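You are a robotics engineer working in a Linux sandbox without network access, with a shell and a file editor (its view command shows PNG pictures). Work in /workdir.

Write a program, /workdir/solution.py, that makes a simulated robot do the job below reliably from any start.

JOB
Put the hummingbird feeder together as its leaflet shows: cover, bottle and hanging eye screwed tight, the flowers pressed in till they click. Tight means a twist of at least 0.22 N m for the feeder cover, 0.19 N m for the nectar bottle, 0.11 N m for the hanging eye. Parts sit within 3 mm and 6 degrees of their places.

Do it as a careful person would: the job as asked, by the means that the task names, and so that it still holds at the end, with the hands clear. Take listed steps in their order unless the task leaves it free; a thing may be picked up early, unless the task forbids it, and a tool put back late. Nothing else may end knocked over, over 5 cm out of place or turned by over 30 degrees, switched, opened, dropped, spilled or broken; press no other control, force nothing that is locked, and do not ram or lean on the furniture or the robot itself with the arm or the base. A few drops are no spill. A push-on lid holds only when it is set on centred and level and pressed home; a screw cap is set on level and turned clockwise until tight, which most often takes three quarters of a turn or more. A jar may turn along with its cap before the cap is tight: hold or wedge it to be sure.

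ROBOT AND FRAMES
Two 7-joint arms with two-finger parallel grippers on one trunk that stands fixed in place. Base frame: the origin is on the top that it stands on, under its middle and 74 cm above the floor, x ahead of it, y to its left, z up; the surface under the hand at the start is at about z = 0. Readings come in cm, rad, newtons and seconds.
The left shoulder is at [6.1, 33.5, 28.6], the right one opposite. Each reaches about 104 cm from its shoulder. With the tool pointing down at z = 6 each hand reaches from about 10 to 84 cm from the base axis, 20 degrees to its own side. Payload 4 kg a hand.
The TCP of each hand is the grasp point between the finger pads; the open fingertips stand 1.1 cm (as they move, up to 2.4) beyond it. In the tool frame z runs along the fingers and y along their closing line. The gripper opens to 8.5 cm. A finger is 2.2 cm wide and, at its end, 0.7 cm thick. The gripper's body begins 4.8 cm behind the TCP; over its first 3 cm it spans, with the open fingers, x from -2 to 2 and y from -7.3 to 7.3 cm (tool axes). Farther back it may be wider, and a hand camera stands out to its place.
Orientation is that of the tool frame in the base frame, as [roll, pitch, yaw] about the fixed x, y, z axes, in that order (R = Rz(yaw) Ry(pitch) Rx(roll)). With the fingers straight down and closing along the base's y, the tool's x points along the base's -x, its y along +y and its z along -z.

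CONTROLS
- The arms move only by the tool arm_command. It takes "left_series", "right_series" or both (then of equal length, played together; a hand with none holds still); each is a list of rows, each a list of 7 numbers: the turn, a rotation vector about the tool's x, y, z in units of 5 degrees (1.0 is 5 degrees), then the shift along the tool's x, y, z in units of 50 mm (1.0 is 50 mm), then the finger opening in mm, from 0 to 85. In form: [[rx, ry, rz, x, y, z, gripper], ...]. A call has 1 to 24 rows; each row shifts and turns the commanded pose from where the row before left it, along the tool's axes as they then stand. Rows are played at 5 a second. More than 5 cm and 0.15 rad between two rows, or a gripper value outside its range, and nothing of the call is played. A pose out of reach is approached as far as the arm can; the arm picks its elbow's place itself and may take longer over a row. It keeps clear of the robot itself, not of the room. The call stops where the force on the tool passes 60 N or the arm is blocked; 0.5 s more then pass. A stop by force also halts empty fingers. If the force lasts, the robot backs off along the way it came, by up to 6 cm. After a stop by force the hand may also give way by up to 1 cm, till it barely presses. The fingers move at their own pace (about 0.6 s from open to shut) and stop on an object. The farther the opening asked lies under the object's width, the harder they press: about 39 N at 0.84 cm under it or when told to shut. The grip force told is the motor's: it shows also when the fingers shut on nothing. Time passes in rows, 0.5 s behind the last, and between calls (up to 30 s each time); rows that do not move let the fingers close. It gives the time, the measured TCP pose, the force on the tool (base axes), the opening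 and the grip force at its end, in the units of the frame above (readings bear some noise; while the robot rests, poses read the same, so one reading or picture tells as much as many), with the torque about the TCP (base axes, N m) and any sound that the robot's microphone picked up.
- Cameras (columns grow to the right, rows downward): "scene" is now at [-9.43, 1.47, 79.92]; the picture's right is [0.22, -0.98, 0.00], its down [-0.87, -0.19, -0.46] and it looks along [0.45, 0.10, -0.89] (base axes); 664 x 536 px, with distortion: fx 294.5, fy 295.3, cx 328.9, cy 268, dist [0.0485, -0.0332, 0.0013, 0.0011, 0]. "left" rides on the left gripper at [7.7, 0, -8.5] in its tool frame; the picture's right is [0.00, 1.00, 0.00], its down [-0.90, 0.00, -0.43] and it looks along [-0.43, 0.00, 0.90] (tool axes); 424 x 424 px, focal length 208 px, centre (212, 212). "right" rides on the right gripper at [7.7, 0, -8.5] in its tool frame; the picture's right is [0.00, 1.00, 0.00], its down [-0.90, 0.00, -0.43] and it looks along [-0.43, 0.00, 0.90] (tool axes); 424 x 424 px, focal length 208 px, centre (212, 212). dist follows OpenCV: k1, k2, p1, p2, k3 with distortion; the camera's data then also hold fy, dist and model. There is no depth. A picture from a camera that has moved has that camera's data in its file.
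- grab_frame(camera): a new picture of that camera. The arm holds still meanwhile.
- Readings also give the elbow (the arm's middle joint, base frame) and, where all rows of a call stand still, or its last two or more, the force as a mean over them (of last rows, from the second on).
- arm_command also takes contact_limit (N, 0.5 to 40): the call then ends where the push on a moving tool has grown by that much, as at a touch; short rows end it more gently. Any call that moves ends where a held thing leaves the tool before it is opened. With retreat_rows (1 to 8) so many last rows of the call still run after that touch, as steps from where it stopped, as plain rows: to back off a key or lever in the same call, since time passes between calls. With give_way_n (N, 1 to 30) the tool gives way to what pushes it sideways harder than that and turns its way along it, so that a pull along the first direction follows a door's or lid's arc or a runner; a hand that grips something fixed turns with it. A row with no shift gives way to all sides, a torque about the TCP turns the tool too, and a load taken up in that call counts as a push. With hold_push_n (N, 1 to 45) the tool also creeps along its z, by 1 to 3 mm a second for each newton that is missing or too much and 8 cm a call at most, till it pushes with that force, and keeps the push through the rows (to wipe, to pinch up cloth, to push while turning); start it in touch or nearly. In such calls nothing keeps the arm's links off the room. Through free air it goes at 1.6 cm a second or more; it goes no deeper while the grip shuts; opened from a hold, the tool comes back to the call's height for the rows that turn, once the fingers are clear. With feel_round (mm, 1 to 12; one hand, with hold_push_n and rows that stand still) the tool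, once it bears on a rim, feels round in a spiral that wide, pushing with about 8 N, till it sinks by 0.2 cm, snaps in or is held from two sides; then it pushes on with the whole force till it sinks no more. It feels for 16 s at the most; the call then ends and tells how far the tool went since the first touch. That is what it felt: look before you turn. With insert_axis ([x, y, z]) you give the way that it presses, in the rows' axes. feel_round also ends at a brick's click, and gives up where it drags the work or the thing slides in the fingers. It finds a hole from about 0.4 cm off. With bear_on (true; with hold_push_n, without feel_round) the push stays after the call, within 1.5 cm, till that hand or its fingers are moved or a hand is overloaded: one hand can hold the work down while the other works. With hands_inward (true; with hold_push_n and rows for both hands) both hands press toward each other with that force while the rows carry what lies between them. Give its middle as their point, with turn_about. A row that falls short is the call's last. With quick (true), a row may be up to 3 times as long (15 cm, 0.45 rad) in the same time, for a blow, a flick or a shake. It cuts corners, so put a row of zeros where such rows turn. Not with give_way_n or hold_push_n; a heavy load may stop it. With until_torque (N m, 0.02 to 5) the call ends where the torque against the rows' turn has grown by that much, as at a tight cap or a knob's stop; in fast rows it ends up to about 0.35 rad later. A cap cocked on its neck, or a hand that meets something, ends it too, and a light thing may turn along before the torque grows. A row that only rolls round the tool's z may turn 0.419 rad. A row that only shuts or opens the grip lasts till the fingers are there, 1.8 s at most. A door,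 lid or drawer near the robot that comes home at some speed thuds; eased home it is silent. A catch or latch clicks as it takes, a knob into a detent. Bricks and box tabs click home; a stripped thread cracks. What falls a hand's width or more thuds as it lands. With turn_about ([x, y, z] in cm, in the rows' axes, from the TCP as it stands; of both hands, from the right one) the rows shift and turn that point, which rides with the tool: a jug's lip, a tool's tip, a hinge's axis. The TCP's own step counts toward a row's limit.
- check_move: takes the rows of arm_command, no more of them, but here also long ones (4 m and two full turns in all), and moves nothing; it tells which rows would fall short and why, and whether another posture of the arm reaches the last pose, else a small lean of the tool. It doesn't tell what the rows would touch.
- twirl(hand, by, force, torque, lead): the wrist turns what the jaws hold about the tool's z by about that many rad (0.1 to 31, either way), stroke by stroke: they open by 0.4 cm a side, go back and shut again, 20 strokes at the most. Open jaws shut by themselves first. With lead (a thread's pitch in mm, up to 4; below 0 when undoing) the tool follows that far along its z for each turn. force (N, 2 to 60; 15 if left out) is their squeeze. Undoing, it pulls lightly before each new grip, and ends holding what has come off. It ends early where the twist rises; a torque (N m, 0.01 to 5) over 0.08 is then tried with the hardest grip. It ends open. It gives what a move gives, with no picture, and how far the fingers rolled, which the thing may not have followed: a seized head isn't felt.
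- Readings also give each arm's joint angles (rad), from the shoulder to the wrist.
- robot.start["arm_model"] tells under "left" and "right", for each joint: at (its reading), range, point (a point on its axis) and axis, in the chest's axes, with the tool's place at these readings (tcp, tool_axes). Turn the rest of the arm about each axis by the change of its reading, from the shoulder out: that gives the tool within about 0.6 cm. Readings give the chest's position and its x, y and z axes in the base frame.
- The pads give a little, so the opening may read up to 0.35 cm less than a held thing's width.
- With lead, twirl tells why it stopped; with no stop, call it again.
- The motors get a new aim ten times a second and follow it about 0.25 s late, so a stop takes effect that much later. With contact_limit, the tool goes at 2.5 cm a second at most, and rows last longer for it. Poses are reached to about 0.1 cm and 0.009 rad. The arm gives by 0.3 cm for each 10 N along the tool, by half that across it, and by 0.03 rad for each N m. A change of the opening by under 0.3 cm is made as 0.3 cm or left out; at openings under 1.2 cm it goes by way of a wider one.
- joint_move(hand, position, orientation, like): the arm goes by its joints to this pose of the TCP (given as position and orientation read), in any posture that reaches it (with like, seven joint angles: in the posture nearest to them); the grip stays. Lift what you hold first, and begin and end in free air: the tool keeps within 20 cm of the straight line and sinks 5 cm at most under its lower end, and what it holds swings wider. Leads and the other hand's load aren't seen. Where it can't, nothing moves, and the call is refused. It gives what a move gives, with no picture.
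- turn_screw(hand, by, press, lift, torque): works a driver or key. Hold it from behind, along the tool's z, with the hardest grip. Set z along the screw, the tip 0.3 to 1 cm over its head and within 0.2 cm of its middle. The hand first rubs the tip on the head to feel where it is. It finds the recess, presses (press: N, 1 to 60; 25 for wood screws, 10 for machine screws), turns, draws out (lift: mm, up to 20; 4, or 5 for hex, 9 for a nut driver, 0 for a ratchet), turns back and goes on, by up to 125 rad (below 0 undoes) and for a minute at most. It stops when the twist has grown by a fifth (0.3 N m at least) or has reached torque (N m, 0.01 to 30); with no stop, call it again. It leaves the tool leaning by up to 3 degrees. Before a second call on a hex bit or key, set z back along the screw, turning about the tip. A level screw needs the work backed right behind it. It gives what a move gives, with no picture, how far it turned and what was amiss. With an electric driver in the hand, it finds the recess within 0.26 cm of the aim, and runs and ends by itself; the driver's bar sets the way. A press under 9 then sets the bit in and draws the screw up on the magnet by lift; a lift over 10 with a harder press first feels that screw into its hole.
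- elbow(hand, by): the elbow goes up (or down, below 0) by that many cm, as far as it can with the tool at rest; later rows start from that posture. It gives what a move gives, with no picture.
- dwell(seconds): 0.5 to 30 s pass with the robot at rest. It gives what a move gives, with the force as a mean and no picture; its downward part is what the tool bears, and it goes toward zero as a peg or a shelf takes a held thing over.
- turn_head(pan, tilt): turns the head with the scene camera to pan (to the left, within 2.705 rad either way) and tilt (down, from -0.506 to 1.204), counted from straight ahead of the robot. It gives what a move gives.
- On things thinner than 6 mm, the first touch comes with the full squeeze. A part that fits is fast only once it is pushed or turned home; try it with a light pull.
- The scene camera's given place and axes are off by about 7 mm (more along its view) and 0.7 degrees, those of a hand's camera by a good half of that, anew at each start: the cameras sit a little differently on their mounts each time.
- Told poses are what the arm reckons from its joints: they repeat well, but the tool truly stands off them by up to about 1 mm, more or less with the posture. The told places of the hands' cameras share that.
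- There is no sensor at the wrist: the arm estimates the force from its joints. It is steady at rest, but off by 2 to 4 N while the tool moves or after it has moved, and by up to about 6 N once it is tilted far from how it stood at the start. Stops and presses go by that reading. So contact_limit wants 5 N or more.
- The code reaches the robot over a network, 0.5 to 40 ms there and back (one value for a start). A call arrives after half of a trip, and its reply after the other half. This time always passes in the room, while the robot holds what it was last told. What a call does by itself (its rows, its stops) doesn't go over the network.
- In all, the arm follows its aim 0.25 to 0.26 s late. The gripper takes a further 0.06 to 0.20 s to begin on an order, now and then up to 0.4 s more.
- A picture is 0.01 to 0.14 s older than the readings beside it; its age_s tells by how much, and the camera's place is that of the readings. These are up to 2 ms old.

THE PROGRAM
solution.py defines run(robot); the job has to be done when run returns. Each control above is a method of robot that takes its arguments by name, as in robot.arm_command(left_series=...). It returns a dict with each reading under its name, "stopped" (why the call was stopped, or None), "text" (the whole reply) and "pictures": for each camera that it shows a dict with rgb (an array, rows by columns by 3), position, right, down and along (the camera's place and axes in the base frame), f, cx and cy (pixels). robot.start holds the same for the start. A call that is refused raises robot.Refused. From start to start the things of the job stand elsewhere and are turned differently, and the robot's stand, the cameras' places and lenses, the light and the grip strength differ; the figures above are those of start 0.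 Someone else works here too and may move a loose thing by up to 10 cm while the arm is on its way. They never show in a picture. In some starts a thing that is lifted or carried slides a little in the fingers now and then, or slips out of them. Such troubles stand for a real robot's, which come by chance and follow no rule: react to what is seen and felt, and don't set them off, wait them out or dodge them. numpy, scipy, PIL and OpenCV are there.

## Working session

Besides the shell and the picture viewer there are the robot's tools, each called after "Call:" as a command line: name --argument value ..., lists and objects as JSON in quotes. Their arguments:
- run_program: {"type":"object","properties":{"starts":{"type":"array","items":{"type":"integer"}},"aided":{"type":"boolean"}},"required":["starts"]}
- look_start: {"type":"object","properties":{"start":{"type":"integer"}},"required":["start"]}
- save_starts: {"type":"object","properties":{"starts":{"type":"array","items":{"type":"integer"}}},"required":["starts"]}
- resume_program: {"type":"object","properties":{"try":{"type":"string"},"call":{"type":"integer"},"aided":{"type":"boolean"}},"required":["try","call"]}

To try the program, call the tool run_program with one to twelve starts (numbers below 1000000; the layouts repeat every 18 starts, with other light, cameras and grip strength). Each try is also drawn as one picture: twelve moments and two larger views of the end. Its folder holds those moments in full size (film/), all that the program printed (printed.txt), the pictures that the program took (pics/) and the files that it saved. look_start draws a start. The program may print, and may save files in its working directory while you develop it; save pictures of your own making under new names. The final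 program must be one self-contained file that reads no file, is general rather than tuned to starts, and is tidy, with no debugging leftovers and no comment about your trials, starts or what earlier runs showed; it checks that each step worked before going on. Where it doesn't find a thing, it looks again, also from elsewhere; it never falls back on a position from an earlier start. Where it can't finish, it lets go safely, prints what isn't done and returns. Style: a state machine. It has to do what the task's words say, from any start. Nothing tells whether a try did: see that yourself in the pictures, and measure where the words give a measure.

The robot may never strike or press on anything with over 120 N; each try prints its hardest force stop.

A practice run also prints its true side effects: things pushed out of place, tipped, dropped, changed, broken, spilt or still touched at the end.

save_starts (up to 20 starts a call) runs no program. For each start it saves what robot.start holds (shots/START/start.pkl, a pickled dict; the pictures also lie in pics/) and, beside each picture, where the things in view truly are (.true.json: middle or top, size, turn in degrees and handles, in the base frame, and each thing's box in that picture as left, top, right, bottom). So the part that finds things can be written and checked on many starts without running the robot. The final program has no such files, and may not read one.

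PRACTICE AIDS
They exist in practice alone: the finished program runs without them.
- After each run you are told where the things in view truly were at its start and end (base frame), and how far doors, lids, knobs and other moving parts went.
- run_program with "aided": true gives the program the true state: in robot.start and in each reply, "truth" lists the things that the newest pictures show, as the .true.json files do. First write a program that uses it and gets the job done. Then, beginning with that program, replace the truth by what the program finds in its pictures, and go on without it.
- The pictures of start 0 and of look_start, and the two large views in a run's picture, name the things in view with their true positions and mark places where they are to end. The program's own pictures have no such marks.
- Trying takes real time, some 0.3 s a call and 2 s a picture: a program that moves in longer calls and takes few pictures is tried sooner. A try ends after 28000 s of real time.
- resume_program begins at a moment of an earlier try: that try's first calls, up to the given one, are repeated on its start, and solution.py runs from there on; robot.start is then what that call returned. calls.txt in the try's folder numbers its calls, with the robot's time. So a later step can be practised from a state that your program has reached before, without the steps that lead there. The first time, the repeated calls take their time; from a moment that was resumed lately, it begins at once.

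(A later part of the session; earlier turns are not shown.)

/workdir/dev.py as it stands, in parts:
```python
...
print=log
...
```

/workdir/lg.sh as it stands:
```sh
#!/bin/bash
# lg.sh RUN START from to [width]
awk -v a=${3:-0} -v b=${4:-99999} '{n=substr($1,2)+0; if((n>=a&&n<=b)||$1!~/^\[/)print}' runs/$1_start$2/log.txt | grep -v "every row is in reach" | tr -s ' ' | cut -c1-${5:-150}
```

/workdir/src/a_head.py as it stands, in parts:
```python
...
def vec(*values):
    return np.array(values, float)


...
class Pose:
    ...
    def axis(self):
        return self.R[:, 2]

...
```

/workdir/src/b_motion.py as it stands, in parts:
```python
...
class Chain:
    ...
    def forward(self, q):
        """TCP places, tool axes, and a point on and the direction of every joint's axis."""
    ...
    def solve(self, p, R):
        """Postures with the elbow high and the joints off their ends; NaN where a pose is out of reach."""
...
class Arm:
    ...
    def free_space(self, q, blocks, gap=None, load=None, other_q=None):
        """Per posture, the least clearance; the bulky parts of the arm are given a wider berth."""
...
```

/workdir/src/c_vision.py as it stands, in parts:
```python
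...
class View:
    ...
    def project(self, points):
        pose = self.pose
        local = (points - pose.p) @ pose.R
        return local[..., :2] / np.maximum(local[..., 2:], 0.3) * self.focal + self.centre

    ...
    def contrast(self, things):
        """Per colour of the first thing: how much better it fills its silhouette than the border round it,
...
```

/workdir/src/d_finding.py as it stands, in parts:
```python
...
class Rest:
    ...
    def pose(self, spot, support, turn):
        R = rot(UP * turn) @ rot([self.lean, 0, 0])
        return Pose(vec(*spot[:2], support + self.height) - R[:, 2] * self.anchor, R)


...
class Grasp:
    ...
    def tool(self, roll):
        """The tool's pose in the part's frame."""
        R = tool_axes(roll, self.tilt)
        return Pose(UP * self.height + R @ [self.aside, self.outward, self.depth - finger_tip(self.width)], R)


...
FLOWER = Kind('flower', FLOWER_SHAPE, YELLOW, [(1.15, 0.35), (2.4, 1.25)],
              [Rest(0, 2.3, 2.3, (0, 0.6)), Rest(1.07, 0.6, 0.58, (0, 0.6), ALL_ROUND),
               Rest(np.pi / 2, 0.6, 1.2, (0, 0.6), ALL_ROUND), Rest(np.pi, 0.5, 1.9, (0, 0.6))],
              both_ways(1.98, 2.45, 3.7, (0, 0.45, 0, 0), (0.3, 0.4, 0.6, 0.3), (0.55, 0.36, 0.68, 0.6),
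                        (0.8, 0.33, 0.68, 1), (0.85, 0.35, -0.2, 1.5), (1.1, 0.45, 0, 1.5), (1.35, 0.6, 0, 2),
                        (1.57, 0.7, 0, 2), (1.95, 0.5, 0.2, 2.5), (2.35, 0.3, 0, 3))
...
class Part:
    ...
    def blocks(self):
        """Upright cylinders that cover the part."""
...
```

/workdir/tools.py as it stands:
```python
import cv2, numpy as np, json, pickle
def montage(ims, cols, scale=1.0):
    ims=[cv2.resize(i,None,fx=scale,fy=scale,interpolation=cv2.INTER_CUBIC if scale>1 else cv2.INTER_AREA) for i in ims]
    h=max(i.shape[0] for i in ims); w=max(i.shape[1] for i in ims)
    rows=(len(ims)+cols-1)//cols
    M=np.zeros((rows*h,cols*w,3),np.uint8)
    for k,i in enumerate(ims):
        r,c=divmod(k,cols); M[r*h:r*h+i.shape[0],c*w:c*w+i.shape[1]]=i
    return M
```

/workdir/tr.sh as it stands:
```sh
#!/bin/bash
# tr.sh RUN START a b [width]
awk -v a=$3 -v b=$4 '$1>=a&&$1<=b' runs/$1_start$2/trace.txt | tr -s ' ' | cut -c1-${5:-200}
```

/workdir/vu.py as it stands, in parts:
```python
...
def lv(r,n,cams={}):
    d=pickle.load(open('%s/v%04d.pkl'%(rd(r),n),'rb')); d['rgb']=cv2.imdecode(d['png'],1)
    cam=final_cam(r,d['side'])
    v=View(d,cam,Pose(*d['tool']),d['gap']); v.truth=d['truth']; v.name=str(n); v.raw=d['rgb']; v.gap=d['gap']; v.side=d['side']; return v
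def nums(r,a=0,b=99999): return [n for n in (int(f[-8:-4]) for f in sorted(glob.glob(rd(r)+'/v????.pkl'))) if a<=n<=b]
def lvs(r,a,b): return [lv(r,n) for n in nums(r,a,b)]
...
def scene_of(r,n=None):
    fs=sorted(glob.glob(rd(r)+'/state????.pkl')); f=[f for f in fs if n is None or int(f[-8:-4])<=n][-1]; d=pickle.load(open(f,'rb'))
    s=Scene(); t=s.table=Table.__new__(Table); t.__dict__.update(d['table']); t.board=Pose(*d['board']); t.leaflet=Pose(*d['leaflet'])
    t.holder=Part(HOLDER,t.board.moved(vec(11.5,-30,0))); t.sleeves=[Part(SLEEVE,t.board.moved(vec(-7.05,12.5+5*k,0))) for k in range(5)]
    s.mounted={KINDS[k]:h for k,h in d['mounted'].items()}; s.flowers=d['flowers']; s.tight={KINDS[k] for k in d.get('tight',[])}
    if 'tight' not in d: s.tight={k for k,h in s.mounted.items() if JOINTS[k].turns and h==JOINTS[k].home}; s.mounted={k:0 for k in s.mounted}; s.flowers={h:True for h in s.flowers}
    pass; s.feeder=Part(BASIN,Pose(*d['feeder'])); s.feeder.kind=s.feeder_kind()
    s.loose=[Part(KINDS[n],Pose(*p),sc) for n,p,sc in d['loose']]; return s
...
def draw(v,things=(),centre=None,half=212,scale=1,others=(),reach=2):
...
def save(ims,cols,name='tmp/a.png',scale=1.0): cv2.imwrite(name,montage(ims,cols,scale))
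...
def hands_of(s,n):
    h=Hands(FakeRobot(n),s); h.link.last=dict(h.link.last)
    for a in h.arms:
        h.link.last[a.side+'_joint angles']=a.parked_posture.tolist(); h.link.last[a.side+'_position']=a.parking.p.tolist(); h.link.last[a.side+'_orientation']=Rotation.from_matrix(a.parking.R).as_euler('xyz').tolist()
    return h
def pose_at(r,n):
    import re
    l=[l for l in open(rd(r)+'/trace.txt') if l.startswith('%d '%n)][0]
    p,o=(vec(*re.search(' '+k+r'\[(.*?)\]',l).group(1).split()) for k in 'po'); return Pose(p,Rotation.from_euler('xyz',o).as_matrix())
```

```bash
cd /workdir; echo == 1; ./lg.sh 028 1 334 344; echo == 2; ./lg.sh 028 2 395 520 260| grep -v "stock"|tail -12; ./lg.sh 028 2 660 680; echo == 3; ./lg.sh 028 3 425 449; echo == 7; ./lg.sh 028 7 290 302; ./tr.sh 028 7 297 303; ./lg.sh 028 7 535 554
```

```text
== 1
[335 526s] seen bottle [58.25 -5.61 2.85] lean 90 ERR [-0.15 -0.11 0.05] t90 moved 0.04 score 0.50
[337 530s] gap 5.60
[339 531s] held bottle [58.17 -5.66 7.84] lean 91 ERR [-0.13 -0.06 0.04] t90 ch [-0.01 0. -0.01] 0.9d TRUE [0.11 0.04 1.2 ]
[339 531s] noway right [58.33 -5.71 9. ] -> [31.41 21.88 18.65] no free way for the right arm cpu 1.59
[344 546s] held bottle [34.09 25.9 19.67] lean 1 ERR [-0.11 -0. 0.07] t1 ch [ 0.04 -0.01 0.17] 0.4d TRUE [0.11 0.03 1.22]
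[344 546s] setback: the feeder is not where it was
[344 546s] step: recover
== 2
[519 658s] lowered [1.39, 1.4, 1.38, 1.4, 1.39, 1.4, 1.38, 1.42, 1.36, 1.4, 1.38, 1.35, 1.41, 1.32, 1.43, 1.41, 1.36, 1.38, 1.42, 1.42, 1.32, 1.44, 1.4, 1.38, 1.44, 1.39, 1.35, 1.44, 1.4, 1.42] at [-0.27 0.49 1.7 ] tool z [-0.25 0.95 -0.17]
[519 658s] setback: the nectar bottle does not go into its seat
[519 658s] step: recover
[664 923s] seen feeder [31.54 24.26 2.61] lean 0 ERR [0.04 0.06 0.01] t0 moved 0.02 score 0.68
[664 923s] on feeder moat [31.5 24.25 19.1 ] lean 0 ERR [0. 0.05 0. ] t0 share 0.85
[664 923s] step: set the hanging eye on
[667 928s] plan right hanging eye tilt -1.57 h 0.80 cost 2.18 tool z [ 0.05 -0.18 -0.98] to feeder
[667 928s] seen eye [ 40.55 -11.22 1.6 ] lean 101 ERR [-0.05 0.08 0. ] t101 moved 0.13 score 0.76
[669 930s] seen eye [ 40.57 -11.19 1.62] lean 101 ERR [-0.03 0.11 0.02] t101 moved 0.06 score 0.70
[672 934s] gap 1.59
[674 935s] held eye [ 40.6 -11.11 6.96] lean 100 ERR [-0. 0.09 0.06] t101 ch [-0.08 -0. -0.01] 0.5d TRUE [-1.61 0.02 1.9 ]
[677 939s] held eye [31.49 11.38 30.13] lean 1 ERR [-0.01 -0.02 0.13] t1 ch [ 0.04 -0. 0.12] 0.5d TRUE [-1.52 -0.02 1.93]
[677 939s] seen feeder [31.46 24.79 2.61] lean 0 ERR [-0.04 0.59 0.01] t0 moved 0.53 score 0.64
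[679 941s] held eye [31.45 24.81 25.36] lean 0 ERR [-0.05 0.11 0.06] t1 ch [ 0.02 -0. 0.04] 0.1d TRUE [-1.57 -0.03 1.84]
[679 941s] setback: the feeder is not where it was
[679 941s] step: recover
== 3
[426 691s] push 8.00 rows 12 d [ 0.05 -0.03 -0.05] F [-0.5 1.1 6.6] Tz 0.01 
[431 703s] push 8.00 rows 13 d [-0.05 0. -0.06] F [-3.1 0.9 7.4] Tz 0.10 
[437 715s] push 8.00 rows 12 d [ 0. 0.01 -0.08] F [0.2 1. 6.7] Tz -0.13 
[442 728s] push 8.00 rows 13 d [ 0.05 -0.04 -0.04] F [-0.6 0.6 6.4] Tz 0.16 
[447 740s] push 8.00 rows 12 d [ 0.05 0.01 -0.05] F [1.4 1.5 6.3] Tz 0.03 
[449 742s] setback: no room to turn the hanging eye
[449 742s] step: recover
== 7
[291 426s] step: set the bottle in
[295 436s] plan right nectar bottle tilt 1.10 h 8.20 cost 1.20 tool z [-0.37 0.27 -0.89] to feeder
[295 436s] seen bottle [ 48.9 -22.26 3.58] lean 99 ERR [-0.1 0.04 0.08] t98 moved 1.08 score 0.59
[298 438s] plan right nectar bottle tilt 1.10 h 8.20 cost 1.30 tool z [-0.51 0.29 -0.81] to feeder
[298 438s] seen bottle [ 48.83 -22.22 3.49] lean 100 ERR [-0.17 0.08 -0.01] t98 moved 0.13 score 0.61
[300 439s] seen bottle [ 48.92 -22.29 3.69] lean 100 ERR [-0.08 0.01 0.19] t98 moved 0.24 score 0.57
[302 441s] ! stopped stopped in row 1 (right hand): the force on the tool passed its limit at 68 N (the readings are from after the stop); the command
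[302 441s] setback: the right arm did not arrive: stopped in row 1 (right hand): the force on the tool passed its limit at 68 N (the readings are from
[302 441s] step: recover
299 438.9 arm_c r n3 sum [-0.38 -0.29 0.63 3.59 -0.05 4.32] g72 {} p[ 50.85 -23.28 7.15] o[ 3.11 0.57 -0.61] F[-11.7 2.7 13.9] T[-1.15 -2.89 -0.08] gap 7.2 
301 439.9 arm_c r n1 sum [-1.2 -4.09 -0.06 0.2 0.08 0.26] g72 {} p[ 50.71 -23.35 7.29] o[ 3.11 0.58 -0.6 ] F[-16.1 4.6 20. ] T[-1.64 -4.32 0.01] gap 7.2 
302 440.8 arm_c r n1 sum [-1.14 -3.32 0.64 0.34 -0.05 0.33] g72 {} p[ 50.41 -23.13 8.1 ] o[ 3.13 0.62 -0.59] F[-1.4 2.9 0.5] T[-0.56 -0.19 0.27] gap 7.2 stopped in row 1 (right hand): the force on the
303 441.7 arm_c r n1 sum [0. 0. 0. 0. 0. 0.] g84 {} p[ 50.31 -23.15 8.11] o[ 3.11 0.64 -0.59] F[-1.1 2.2 -0.4] T[-0.35 0. 0.29] gap 8.4 
[541 868s] push 8.00 rows 13 d [ 0.06 -0.04 -0.06] F [1.4 2.2 8.2] Tz -0.05 
[546 881s] push 8.00 rows 12 d [ 0.05 -0.06 -0.04] F [-0.1 2.3 8.2] Tz -0.11 
[552 894s] push 8.00 rows 12 d [ 0.03 -0.05 -0.05] F [-2.6 1.5 8.5] Tz -0.09 
[554 895s] setback: no room to turn the hanging eye
[554 895s] step: recover
```

```bash
cd /workdir && echo == 10; ./lg.sh 028 10 238 251; ./lg.sh 028 10 424 452 | head -20; echo == 11; ./lg.sh 028 11 295 551 | grep -v "stock \(bottle\|moat\|eye\)\|seen feeder\|on feeder" | head -70
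```

```text
== 10
[239 358s] ! heard: snap
[239 358s] pressed [-0.02] at [-0.01 -0.03 -0.02] tool z [-0. 0.01 -1. ]
[241 360s] step: press the flowers in
[244 364s] plan right flower tilt 0.55 h 1.98 cost 1.02 tool z [-0.14 0.5 -0.85] to feeder
[244 364s] seen flower [24.71 47.51 2.1 ] lean 0 ERR [ 0.01 0.01 -0. ] t0 moved 0.10 score 0.62
[246 365s] seen flower [24.71 47.56 2.09] lean 0 ERR [ 0.01 0.06 -0.01] t0 moved 0.05 score 0.65
[248 368s] gap 2.35
[250 369s] held flower [24.74 47.52 6.3 ] lean 0 ERR [ 0.04 0.02 -0. ] t1 ch [0.05 0.03 0.03] 0.0d TRUE [-1.04 -0.02 2.75]
[251 372s] ! stopped stopped in row 4 (right hand): the held thing left the tool; the commanded pose is now the measured one
[251 372s] setback: the part slipped out of the fingers
[251 372s] step: recover
[424 659s] seen feeder [31.18 23.96 2.61] lean 0 ERR [-0.02 0.06 0.01] t0 moved 0.05 score 0.74
[424 659s] on feeder moat [31.22 23.98 19.13] lean 0 ERR [0.02 0.08 0.03] t0 share 0.99
[424 659s] step: set the hanging eye on
[424 659s] setback: no arm gets to the part
[424 659s] step: recover
[426 662s] step: look the table over
[451 723s] seen feeder [31.27 24. 2.57] lean 0 ERR [ 0.07 0.1 -0.03] t0 moved 0.06 score 0.65
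[451 723s] on feeder moat [31.21 24.08 18.98] lean 0 ERR [ 0.01 0.18 -0.12] t0 share 1.00
[451 723s] on feeder eye [31.21 24.07 23.06] lean 0 ERR [-14.49 29.97 21.46] t101 share 0.07
[451 723s] read ['perch ring', 'feeder cover', 'nectar bottle', 'ant moat'] {3: True, 2: True, 0: True, 4: True, 1: True}
[451 723s] stock eye [45.73 -5.87 1.61] lean 101 ERR [0.03 0.03 0.01] t101 0.70
[451 723s] step: set the hanging eye on
[451 723s] setback: no arm gets to the part
[451 723s] step: recover
== 11
[301 531s] ! heard: snap
[301 531s] pressed [0.04] at [-0. -0.04 0.04] tool z [-0.29 0.09 -0.95]
[303 534s] step: press the flowers in
[309 554s] plan left flower tilt 1.10 h 1.98 cost 2.97 tool z [-0. 0.03 -1. ] to sleeve
[309 554s] setback: the flower is not where it was
[309 554s] step: recover
[311 558s] step: look the table over
[339 619s] read ['perch ring', 'feeder cover'] {0: True, 4: True, 2: True, 3: True}
[357 678s] stock flower [12.25 25.81 1.2 ] lean 90 ERR [ 0.05 0.01 -0. ] t90 0.70
[378 738s] stock flower [12.2 25.84 1.18] lean 90 ERR [-0. 0.04 -0.02] t90 0.68
[378 738s] step: press the flowers in
[382 759s] plan right flower tilt 2.35 h 1.98 cost 3.51 tool z [-0.7 0. -0.71] to spot
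[382 759s] seen flower [12.2 25.83 1.2 ] lean 90 ERR [-0. 0.03 -0. ] t90 moved 0.07 score 0.61
[384 760s] seen flower [12.22 25.84 1.21] lean 90 ERR [0.02 0.04 0.01] t90 moved 0.04 score 0.60
[391 767s] gap 2.45
[393 768s] held flower [12.21 25.92 6.35] lean 90 ERR [0.01 0.02 0.05] t90 ch [ 0.02 0.05 -0.01] 0.4d TRUE [-0.57 0.03 1.6 ]
[402 778s] lowered [-0.23] at [ 0.02 0.01 -0.23] tool z [-0.35 0.61 -0.71]
[407 786s] plan right flower tilt 1.57 h 1.98 cost 2.15 tool z [-0.03 -0.01 -1. ] to spot
[407 786s] seen flower [37.01 26.08 2.1 ] lean 90 ERR [0.01 0.08 0. ] t90 moved 0.12 score 0.49
[409 788s] seen flower [37.01 26.07 2.1 ] lean 90 ERR [ 0.01 0.07 -0. ] t90 moved 0.01 score 0.58
[419 796s] gap 2.45
[421 798s] held flower [37.03 26.07 6.26] lean 90 ERR [0.03 0.07 0.06] t90 ch [-0.02 0.04 -0. ] 0.0d TRUE [-0.84 -0.02 1.78]
[430 805s] lowered [-0.24] at [-0.01 -0.03 -0.24] tool z [ 0. -0. -1.]
[435 812s] plan right flower tilt 1.57 h 1.98 cost 2.15 tool z [ 0.03 0.02 -1. ] to spot
[435 812s] seen flower [37. 25.99 2.1 ] lean 90 ERR [0. 0.09 0. ] t90 moved 0.07 score 0.50
[437 814s] seen flower [37. 25.98 2.1 ] lean 90 ERR [-0. 0.08 -0. ] t90 moved 0.03 score 0.56
[446 823s] gap 2.45
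[448 824s] held flower [37. 25.95 6.19] lean 90 ERR [-0. 0.15 0.09] t90 ch [0.01 0.05 0.01] 0.3d TRUE [-0.9 -0.02 1.82]
[453 829s] lowered [-0.16] at [-0. -0.02 -0.16] tool z [ 0. -0.01 -1. ]
[458 835s] plan right flower tilt 1.57 h 1.98 cost 2.04 tool z [-0. -0.01 -1. ] to spot
[458 835s] seen flower [36.93 25.88 2.1 ] lean 90 ERR [ 0.03 0.08 -0. ] t90 moved 0.18 score 0.51
[460 837s] seen flower [36.94 25.86 2.09] lean 90 ERR [ 0.04 0.06 -0.01] t90 moved 0.03 score 0.58
[468 844s] gap 2.45
[470 846s] held flower [36.98 25.86 6.28] lean 90 ERR [-0.02 0.06 -0.02] t90 ch [-0.02 0.03 -0.01] 0.1d TRUE [-0.86 0.01 1.69]
[479 853s] lowered [-0.3] at [-0.02 -0.02 -0.3 ] tool z [-0. 0. -1.]
[484 861s] plan right flower tilt 1.57 h 1.98 cost 2.46 tool z [ 0.06 0.04 -1. ] to spot
[484 861s] seen flower [36.94 26.06 2.1 ] lean 90 ERR [0.04 0.06 0. ] t90 moved 0.11 score 0.51
[486 862s] seen flower [36.95 26.04 2.09] lean 90 ERR [ 0.05 0.04 -0.01] t90 moved 0.04 score 0.56
[491 868s] gap 2.45
[493 869s] held flower [36.98 26.02 6.26] lean 90 ERR [-0.02 0.12 0.06] t90 ch [0.01 0.03 0.02] 0.3d TRUE [-0.88 -0.02 1.78]
[502 876s] lowered [-0.22] at [ 0.01 -0.05 -0.22] tool z [ 0. -0.01 -1. ]
[507 883s] plan right flower tilt 1.57 h 1.98 cost 2.15 tool z [-0.03 -0.02 -1. ] to spot
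[507 883s] seen flower [36.96 25.92 2.1 ] lean 90 ERR [-0.04 0.12 0. ] t90 moved 0.08 score 0.51
[509 884s] seen flower [36.96 25.89 2.09] lean 90 ERR [-0.04 0.09 -0.01] t90 moved 0.03 score 0.57
[516 891s] gap 2.45
[518 892s] held flower [36.97 25.98 6.23] lean 89 ERR [-0.03 0.08 0.03] t90 ch [ 0.01 -0.01 0.01] 0.2d TRUE [-0.85 -0.02 1.76]
[526 899s] lowered [-0.24] at [-0.04 -0.05 -0.24] tool z [ 0. -0. -1.]
[531 906s] plan right flower tilt 1.57 h 1.98 cost 2.06 tool z [ 0.01 0.01 -1. ] to spot
[531 906s] seen flower [36.98 26.01 2.1 ] lean 90 ERR [-0.02 0.11 0. ] t90 moved 0.09 score 0.52
[533 907s] seen flower [36.98 25.98 2.1 ] lean 90 ERR [-0.02 0.08 0. ] t90 moved 0.04 score 0.56
[538 913s] gap 2.45
[540 914s] held flower [37. 25.93 6.24] lean 90 ERR [0. 0.13 0.04] t90 ch [0.02 0.02 0.01] 0.2d TRUE [-0.87 -0.05 1.77]
[549 922s] lowered [-0.23] at [ 0.05 -0.03 -0.23] tool z [ 0. -0. -1.]
[551 924s] setback: the flower does not come into a useful grip
[551 924s] step: recover
```

```bash
cd /workdir && cat > u14.py <<'EOF'
from vu import *
ims=[]
for r,n in (('028_start1',344),('028_start2',679),('028_start2',403),('028_start11',309),('028_start7',300),('028_start10',451)):
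    n=nums(r,0,n)[-1]; v=lv(r,n); s=scene_of(r,n); v.name=r[-7:]+' '+str(n)
    th=[s.feeder.thing] if r[-2:]!='11' else [p.thing for p in s.loose if p.kind is FLOWER]
    ims.append(draw(v,th)); print(r,n,v.contrast(th[:1]))
save(ims,3)
EOF
python3 u14.py; ./lg.sh 028 2 380 410; ./lg.sh 028 11 810 846
```

```text
028_start1 344 {}
028_start2 679 {1: (np.float64(0.630648980078323), np.int64(10326))}
028_start2 333 {1: (np.float64(0.6619162458997088), np.int64(11344)), 2: (np.float64(0.2606215515756995), np.int64(1182)), 4: (np.float64(-0.026408643117804997), np.int64(4024))}
028_start11 309 {2: (np.float64(-0.0106392930715512), np.int64(164)), 4: (np.float64(-0.00042806603888204613), np.int64(479))}
028_start7 300 {1: (np.float64(0.7655996713730995), np.int64(1419)), 2: (np.float64(0.10582654773440194), np.int64(51)), 4: (np.float64(0.11698075517296269), np.int64(65))}
028_start10 451 {1: (np.float64(0.7996757867775788), np.int64(8678)), 2: (np.float64(0.7798136591441063), np.int64(223)), 4: (np.float64(0.7602104865587674), np.int64(874))}
[810 1292s] gap 2.42
[812 1293s] held flower [36.94 30.08 6.18] lean 61 ERR [-0.06 0.28 0.08] t61 ch [ 0. -0.02 -0. ] 0.0d TRUE [1.47 0.08 2.79]
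[815 1297s] held flower [23.59 6.18 11.21] lean 0 ERR [-0.01 -0.02 0.21] t1 ch [ 0.07 0.04 -0.02] 0.1d TRUE [1.45 0.02 2.77]
[815 1297s] seen feeder [26.34 8.49 2.66] lean 0 ERR [-0.06 -0.01 0.06] t0 moved 0.16 score 0.64
[817 1298s] held flower [29.15 11.75 7.47] lean 0 ERR [-0.05 -0.05 0.17] t1 ch [ 0.04 0.03 -0.01] 0.1d TRUE [1.42 0.03 2.77]
[817 1298s] seen feeder [26.4 8.55 2.65] lean 1 ERR [0. 0.05 0.05] t0 moved 0.11 score 0.59
[824 1306s] ! heard: snap
[824 1306s] pressed [0.21] at [-0.02 -0.07 0.21] tool z [ 0.3 0.65 -0.7 ]
[826 1308s] step: set the bottle in
[834 1333s] plan right nectar bottle tilt -1.57 h 6.60 cost 3.24 tool z [-0.07 -0.25 -0.97] to feeder
[834 1333s] seen bottle [ 46.36 -18.88 3.5 ] lean 90 ERR [ 0.06 -0.08 -0.2 ] t91 moved 0.78 score 0.54
[836 1334s] seen bottle [ 46.35 -18.86 3.57] lean 91 ERR [ 0.05 -0.06 -0.13] t91 moved 0.09 score 0.51
[844 1342s] gap 5.67
[846 1343s] held bottle [ 46.36 -18.93 7.91] lean 95 ERR [ 0.06 -0.13 -0.19] t90 ch [-0.03 0.11 -0.55] 4.6d TRUE [-1.66 0.05 0.99]
[846 1343s] setback: no way to put the nectar bottle down
[846 1343s] step: recover
```

View /workdir/tmp/a.png

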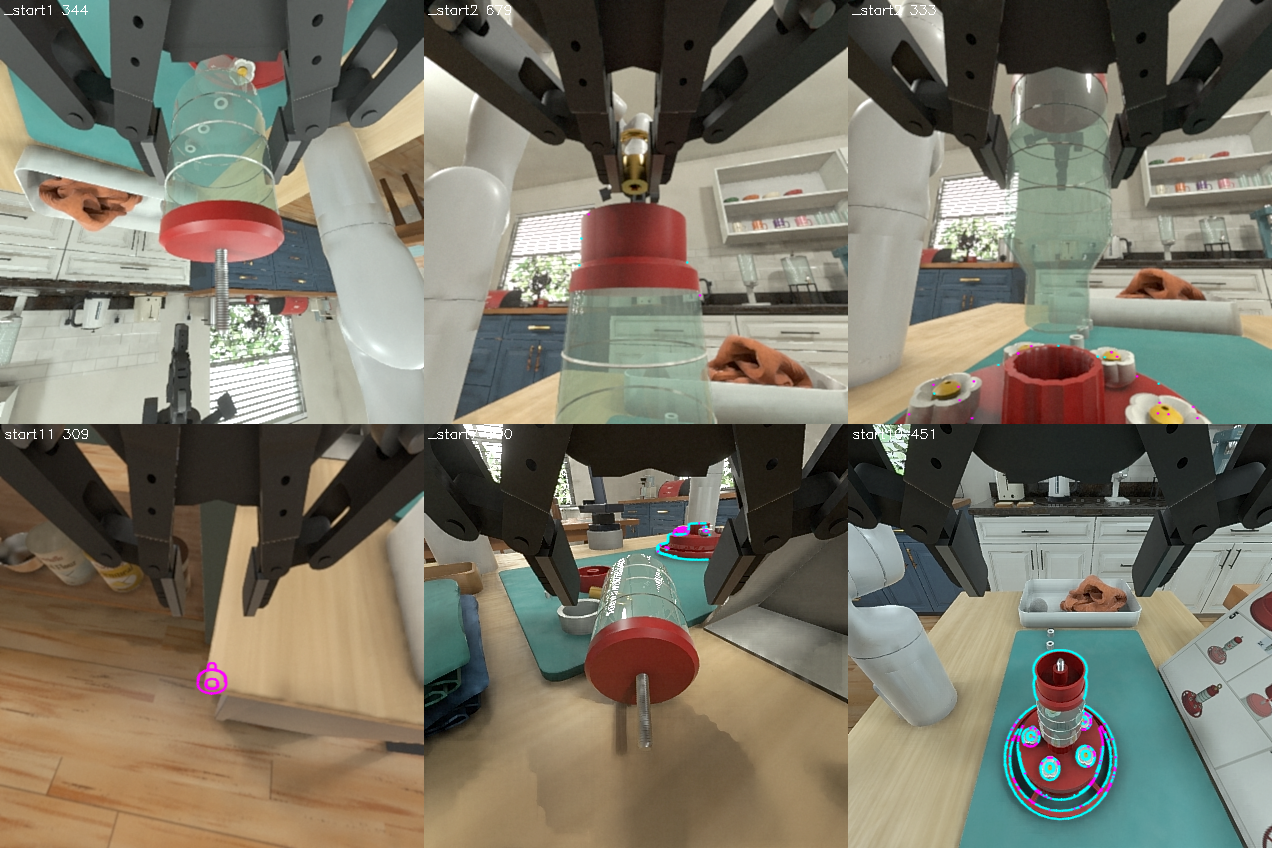

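```bash
cd /workdir && ./lg.sh 028 2 305 340; ./tr.sh 028 2 331 341 170; ls runs/028_start7/film; grep -n "^29[5-9]\|^30[0-3]" runs/028_start7/calls.txt | cut -c1-200 | head -4
```

```text
[307 444s] ! heard: snap
[307 444s] push 16 rows 10 d [-0.01 -0.02 -0.11] F [-3.8 -1.1 17.6] Tz -0.17 
[308 445s] pressed [0.1] at [-0.03 -0.05 -0.01] tool z [-0.39 -0.37 -0.85]
[310 448s] step: set the bottle in
[315 468s] plan right nectar bottle tilt -1.33 h 8.20 cost 2.02 tool z [-0.22 0.2 -0.95] to feeder
[315 468s] seen bottle [50.67 -1.39 3.44] lean 90 ERR [ 0.17 0.11 -0.26] t90 moved 0.38 score 0.36
[317 469s] seen bottle [50.67 -1.4 3.47] lean 90 ERR [ 0.17 0.1 -0.23] t90 moved 0.07 score 0.35
[324 477s] gap 5.67
[326 478s] held bottle [50.78 -1.39 7.9 ] lean 94 ERR [ 0.18 0.01 -0.2 ] t90 ch [ 0.05 0.16 -0.56] 3.9d TRUE [-0. 0.03 0.89]
[331 494s] held bottle [31.57 10.83 21.53] lean 0 ERR [-0.03 0.23 0.13] t4 ch [-0.03 -0.07 -0.07] 0.3d TRUE [-0.08 0.06 0.8 ]
[331 494s] seen feeder [31.49 24.16 2.62] lean 0 ERR [-0.01 0.36 0.02] t0 moved 0.38 score 0.64
[333 496s] held bottle [31.58 24.22 16.53] lean 0 ERR [-0.02 0.22 0.23] t4 ch [-0.01 0.01 0. ] 0.1d TRUE [-0.01 0.07 0.85]
[333 496s] seen feeder [31.48 24.19 2.62] lean 0 ERR [-0.02 0.39 0.02] t0 moved 0.03 score 0.59
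332 495.5 arm_c r n6 sum [ 0.1 -0.15 0.18 2.63 -3.34 13.55] g0 {} p[31.88 23.21 16.44] o[-3.09 1.4 -1.26] F[ 2.6 -1.9 -2. ] T[0.18 0.11 0.07] gap 5.67 
334 496.5 arm_c r n1 sum [-0.16 -0.28 -0.01 1. 0.11 0.17] g0 {} p[31.82 23.16 15.48] o[-3.09 1.41 -1.25] F[ 2.6 -0.4 -1.3] T[-0.08 0.01 0.23] gap 5.67 
335 497.2 arm_c r n1 sum [-0.05 0.13 0.03 0.04 0.03 0.04] g0 {} p[31.68 23.19 15.44] o[-3.09 1.41 -1.26] F[ 2.6 -1.2 -2.3] T[0.05 0. 0.12] gap 5.67 
336 498.0 arm_c r n1 sum [-0.11 0.09 -0.02 0.01 -0.07 -0.02] g0 {} p[31.82 23.25 15.39] o[-3.08 1.4 -1.25] F[ 2.4 -0.6 -2.9] T[ 0.27 -0.01 0.32] gap 5.67 
337 498.7 arm_c r n1 sum [-0.03 -0.19 0.04 -0.01 0.03 -0.03] g0 {} p[31.8 23.19 15.48] o[-3.09 1.4 -1.26] F[ 2.7 -1. -2. ] T[0.06 0.09 0.23] gap 5.67 
338 500.2 arm_c r n17 sum [-0.05 0.01 -0.01 3.25 0.05 0.55] g0 {'contact_limit': 6.0} p[31.82 23.18 15.12] o[-3.08 1.41 -1.25] F[1.6 0.2 0.8] T[0.05 0.03 0.27] gap 5.67 s
339 501.0 arm_c r n1 sum [ 0. 0. 0. -0.3 -0. -0.05] g0 {} p[31.82 23.14 15.36] o[-3.09 1.4 -1.26] F[ 2.7 -0.7 -2.5] T[ 0.1 -0.08 0.18] gap 5.67 
340 501.7 arm_c r n1 sum [-0.05 0.01 -0.04 -0.1 0.03 0.18] g0 {} p[31.72 23.33 15.46] o[-3.09 1.4 -1.26] F[ 3.4 -2.7 -2. ] T[ 0.07 -0.09 0.3 ] gap 5.67 
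341 503.2 arm_c r n17 sum [-0.05 0.01 -0.01 3.24 0.01 0.53] g0 {'contact_limit': 6.0} p[31.73 23.33 15.13] o[-3.08 1.41 -1.25] F[ 3.1 -0.2 1.2] T[-0.07 0.04 0.36] gap 5.6
00_0s.png
01_37s.png
02_67s.png
03_119s.png
04_188s.png
05_272s.png
06_337s.png
07_462s.png
08_652s.png
09_845s.png
10_943s.png
11_1081s.png
295:295 435.5 s grab_frame
296:296 437.7 s arm_command
297:297 437.7 s check_move
298:298 437.7 s grab_frame
```

```bash
cd /workdir && cat > u15.py <<'EOF'
from vu import *
r='028_start7'; P=pose_at(r,299); s=scene_of(r,299); h=hands_of(s,7); a=h.arms[1]
q=a.chain.solve(P.p[None],P.R[None]); print(q,a.chain.low,a.chain.high,a.free_space(q,s.blocks(),7.2)); print(s.table.leaflet.p, s.table.board.p)
print(a.chain.forward(q)[2][0].round(1))
print([ (round(b[0],1),round(b[1],1),b[2:]) for b in s.table.surroundings[:5]])
ims=[]
for n in nums(r,0,30)[:4]+[295,298]:
    v=lv(r,n); im=draw(v,[])
    for c in ([62.7,-28.3,18.1],[62.7,-28.3,0],[70,-30,0]):
        u=423-v.project(vec(*c)); cv2.circle(im,(int(u[0]),int(u[1])),4,(0,0,255),1)
    ims.append(im)
save(ims[:3],3)
EOF
python3 u15.py; grep "stock flower" runs/028_start11/log.txt | head -5 | cut -c1-120
```

```text
[[ 0.01  0.96  0.    1.28 -0.3   1.41 -0.49]] [-3.05 -2.2  -3.05  0.03 -3.05 -2.04 -3.05] [3.05 2.2  3.05 2.53 3.05 2.04 3.05] [0.58]
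[48.22  5.71 -0.  ] [30.81  5.96  0.9 ]
[[  6.  -33.   15.7]
 [  6.  -33.5  28.6]
 [ 23.2 -33.9  40.6]
 [ 40.4 -33.1  52.7]
 [ 56.8 -32.2  39.8]
 [ 65.1 -32.   33.2]
 [ 57.4 -27.3  19.1]]
[(np.float64(30.8), np.float64(56.0), (19, 13.3, 0.0, 11.5)), (np.float64(38.8), np.float64(-41.0), (12, 11, 0.0, 4.5)), (np.float64(18.9), np.float64(-38.0), (4.6, 6.5, 0.0, 3.3)), (np.float64(58.2), np.float64(5.7), (10, 21, 0.0, 3)), (np.float64(59.7), np.float64(5.7), (10, 21, 0.0, 6))]
[43 103s]   stock flower [12.3  25.81  1.21] lean 90 ERR [0.1  0.01 0.01] t90 0.70
[43 103s]   stock flower [14.47  9.13  2.13] lean 0 ERR [0.07 0.03 0.03] t0 0.64
[43 103s]   stock flower [15.56 -4.85  2.09] lean 0 ERR [ 0.06  0.05 -0.01] t0 0.62
[43 103s]   stock flower [18.9  39.38  2.08] lean 0 ERR [ 0.    0.08 -0.02] t0 0.62
[43 103s]   stock flower [15.7  32.5   2.08] lean 0 ERR [-0.   -0.   -0.02] t0 0.55
```

View /workdir/start0/pics/000_scene.png

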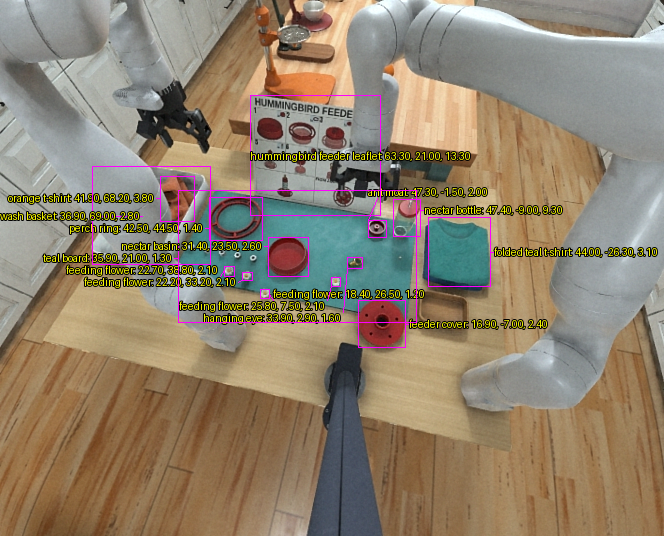

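```bash
cd /workdir && ./lg.sh 028 11 170 303 | grep "seen flower\|plan"; python3 - <<'EOF'
import cv2,numpy as np
a=cv2.imread('runs/028_start7/film/07_462s.png'); b=cv2.imread('runs/028_start7/film/02_67s.png'); print(a.shape); cv2.imwrite('tmp/a.png',np.hstack([a,b]))
EOF
```

```text
[187 416s] plan right flower tilt 0.00 h 1.98 cost 0.45 tool z [-0. -0. -1.] to feeder
[187 416s] seen flower [14.41 9.17 2.1 ] lean 0 ERR [0.01 0.07 0. ] t0 moved 0.07 score 0.69
[189 417s] seen flower [14.44 9.16 2.11] lean 0 ERR [0.04 0.06 0.01] t0 moved 0.03 score 0.61
[220 451s] plan right flower tilt -0.30 h 1.98 cost 0.80 tool z [ 0.03 -0.29 -0.96] to feeder
[220 451s] seen flower [15.56 -4.86 2.1 ] lean 0 ERR [0.06 0.04 0. ] t0 moved 0.01 score 0.68
[222 453s] seen flower [15.54 -4.88 2.13] lean 0 ERR [0.04 0.02 0.03] t0 moved 0.04 score 0.65
[251 482s] plan right flower tilt 0.55 h 1.98 cost 1.01 tool z [-0.41 0.33 -0.85] to feeder
[251 482s] seen flower [15.72 32.55 2.1 ] lean 0 ERR [0.02 0.05 0. ] t0 moved 0.06 score 0.75
[253 483s] seen flower [15.72 32.56 2.09] lean 0 ERR [ 0.02 0.06 -0.01] t0 moved 0.01 score 0.72
[276 507s] plan right flower tilt 0.30 h 1.98 cost 0.70 tool z [-0.09 0.28 -0.96] to feeder
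[276 507s] seen flower [18.92 39.36 2.1 ] lean 0 ERR [0.02 0.06 0. ] t0 moved 0.07 score 0.63
[278 508s] seen flower [18.95 39.36 2.11] lean 0 ERR [0.05 0.06 0.01] t0 moved 0.03 score 0.64
(400, 640, 3)
```

```bash
cd /workdir && cat > u16.py <<'EOF'
from vu import *
r='028_start11'; s=scene_of(r,309); print([(p.kind.name,p.middle) for p in s.loose]); v=lv(r,309); print(v.pose.p,v.pose.axis,v.tool.p)
ims=[]
for r in ('028_start7','028_start1'):
  c=[v for v in lvs(r,0,30) if v.pose.axis[0]>.3 and v.side=='right']
  for v in c[:2]:
    im=cv2.resize(v.raw[:,:,::-1],None,fx=1.5,fy=1.5)[:330].copy(); cv2.putText(im,r+' '+v.name,(4,14),0,.5,(0,0,255),1); ims.append(im); print(r,v.name,v.pose.p)
save(ims,2)
EOF
python3 u16.py; ./tr.sh 028 11 303 311 150
```

```text
[('nectar bottle', array([ 46.31, -18.85,   3.62])), ('ant moat', array([ 33.93, -17.22,   1.98])), ('hanging eye', array([ 48.74, -26.  ,   0.63])), ('flower', array([68.15, 66.06,  0.87]))]
[67.68 70.26 19.41] [ 0.06 -0.4  -0.92] [68.66 62.96 10.07]
028_start7 3 [31.59  0.55 37.05]
028_start7 9 [ 31.7  -23.39  37.15]
028_start1 5 [31.26  0.21 37.52]
028_start1 13 [ 31.23 -23.81  37.47]
303 534.1 arm_c r n3 sum [ 0. 0. 0. 0. 0. -4.5] g36 {} p[23.52 7.07 11.98] o[-3.14 -0.31 2.85] F[ 1.4 -0.4 -1.2] T[ 0.01 0.07 -0.03] gap 3.71 
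304 543.6 arm_c r n24 sum [-39.67 -7.58 163.86 -26.43 18.46 -19.96] g36 {} p[ 43.2 -27.71 24.56] o[-3.14 -0.17 -0.09] F[-0.6 0.1 -1.8] T[-0.09 -0.2 0.
305 549.6 arm_c r n24 sum [-15.85 -8.75 183.18 26.46 16.25 -5.41] g36 {} p[ 24.5 -57.42 31.88] o[-3.14 -0. 2.98] F[-0.4 -1. -1.6] T[ 0.09 -0.08 -0.01]
306 550.3 arm_c r n1 sum [-0.03 -0.38 7.67 1.16 -0.75 -0.3 ] g36 {} p[ 23.25 -57.94 32.19] o[3.14 0. 2.85] F[-0.3 -1.1 -1. ] T[ 0.09 -0.04 -0.02] gap 
307 554.4 arm_c l n17 sum [ -1.18 1.87 97.38 -36.83 27.82 21.59] g37 {} p[68.66 62.96 10.07] o[-3.14 -0.03 1.73] F[-0.5 0.8 0.6] T[-0.13 -0.14 -0.04] 
310 555.7 arm_c l n1 sum [0. 0. 0. 0. 0. 0.] g49 {} p[68.63 62.95 10.09] o[-3.14 -0.03 1.74] F[-0.1 0.9 0.6] T[-0.12 -0.07 -0.09] gap 4.97 
311 557.5 arm_c l n3 sum [ 0. 0. 0. 0. 0. -4.5] g49 {} p[68.64 62.89 14.52] o[-3.14 -0.03 1.74] F[0.1 0.6 0. ] T[ 0.03 0.06 -0.15] gap 4.97 
```

View /workdir/tmp/a.png

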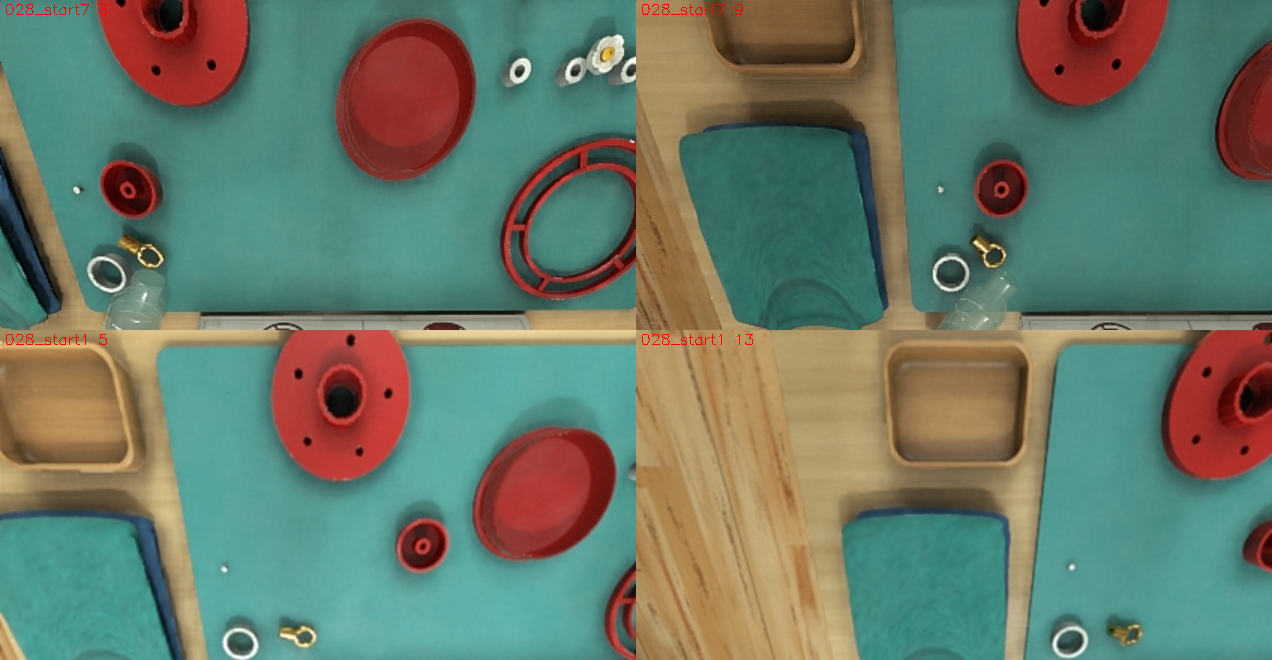

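```bash
cd /workdir && grep "stock \(flower\|eye\)" runs/028_start11/log.txt | head -18 | tr -s ' ' | cut -c1-110
```

```text
[43 103s] stock eye [ 48.05 -25.55 2.22] lean 30 ERR [-0.75 0.75 1.32] t88 0.41
[43 103s] stock flower [12.3 25.81 1.21] lean 90 ERR [0.1 0.01 0.01] t90 0.70
[43 103s] stock flower [14.47 9.13 2.13] lean 0 ERR [0.07 0.03 0.03] t0 0.64
[43 103s] stock flower [15.56 -4.85 2.09] lean 0 ERR [ 0.06 0.05 -0.01] t0 0.62
[43 103s] stock flower [18.9 39.38 2.08] lean 0 ERR [ 0. 0.08 -0.02] t0 0.62
[43 103s] stock flower [15.7 32.5 2.08] lean 0 ERR [-0. -0. -0.02] t0 0.55
[61 158s] stock eye [ 48.58 -25.96 1. ] lean 95 ERR [-0.22 0.34 0.1 ] t88 0.63
[61 158s] stock flower [15.57 -4.84 2.11] lean 0 ERR [0.07 0.06 0.01] t0 0.65
[61 158s] stock flower [14.47 9.13 2.13] lean 0 ERR [0.07 0.03 0.03] t0 0.64
[61 158s] stock flower [15.79 32.57 2.08] lean 0 ERR [ 0.09 0.07 -0.02] t0 0.60
[61 158s] stock flower [18.98 39.36 2.09] lean 0 ERR [ 0.08 0.06 -0.01] t0 0.54
[61 158s] stock flower [68.15 66.06 0.87] lean 61 ERR [49.25 26.76 -1.23] t0 0.28
[82 225s] stock eye [ 48.74 -26. 0.63] lean 89 ERR [-0.06 0.3 -0.27] t88 0.72
[82 225s] stock flower [14.47 9.13 2.13] lean 0 ERR [0.07 0.03 0.03] t0 0.64
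[82 225s] stock flower [15.56 -4.85 2.09] lean 0 ERR [ 0.06 0.05 -0.01] t0 0.64
[82 225s] stock flower [15.79 32.56 2.09] lean 0 ERR [ 0.09 0.06 -0.01] t0 0.62
[82 225s] stock flower [18.98 39.36 2.09] lean 0 ERR [ 0.08 0.06 -0.01] t0 0.52
[82 225s] stock flower [68.15 66.06 0.87] lean 61 ERR [49.25 26.76 -1.23] t0 0.28
```

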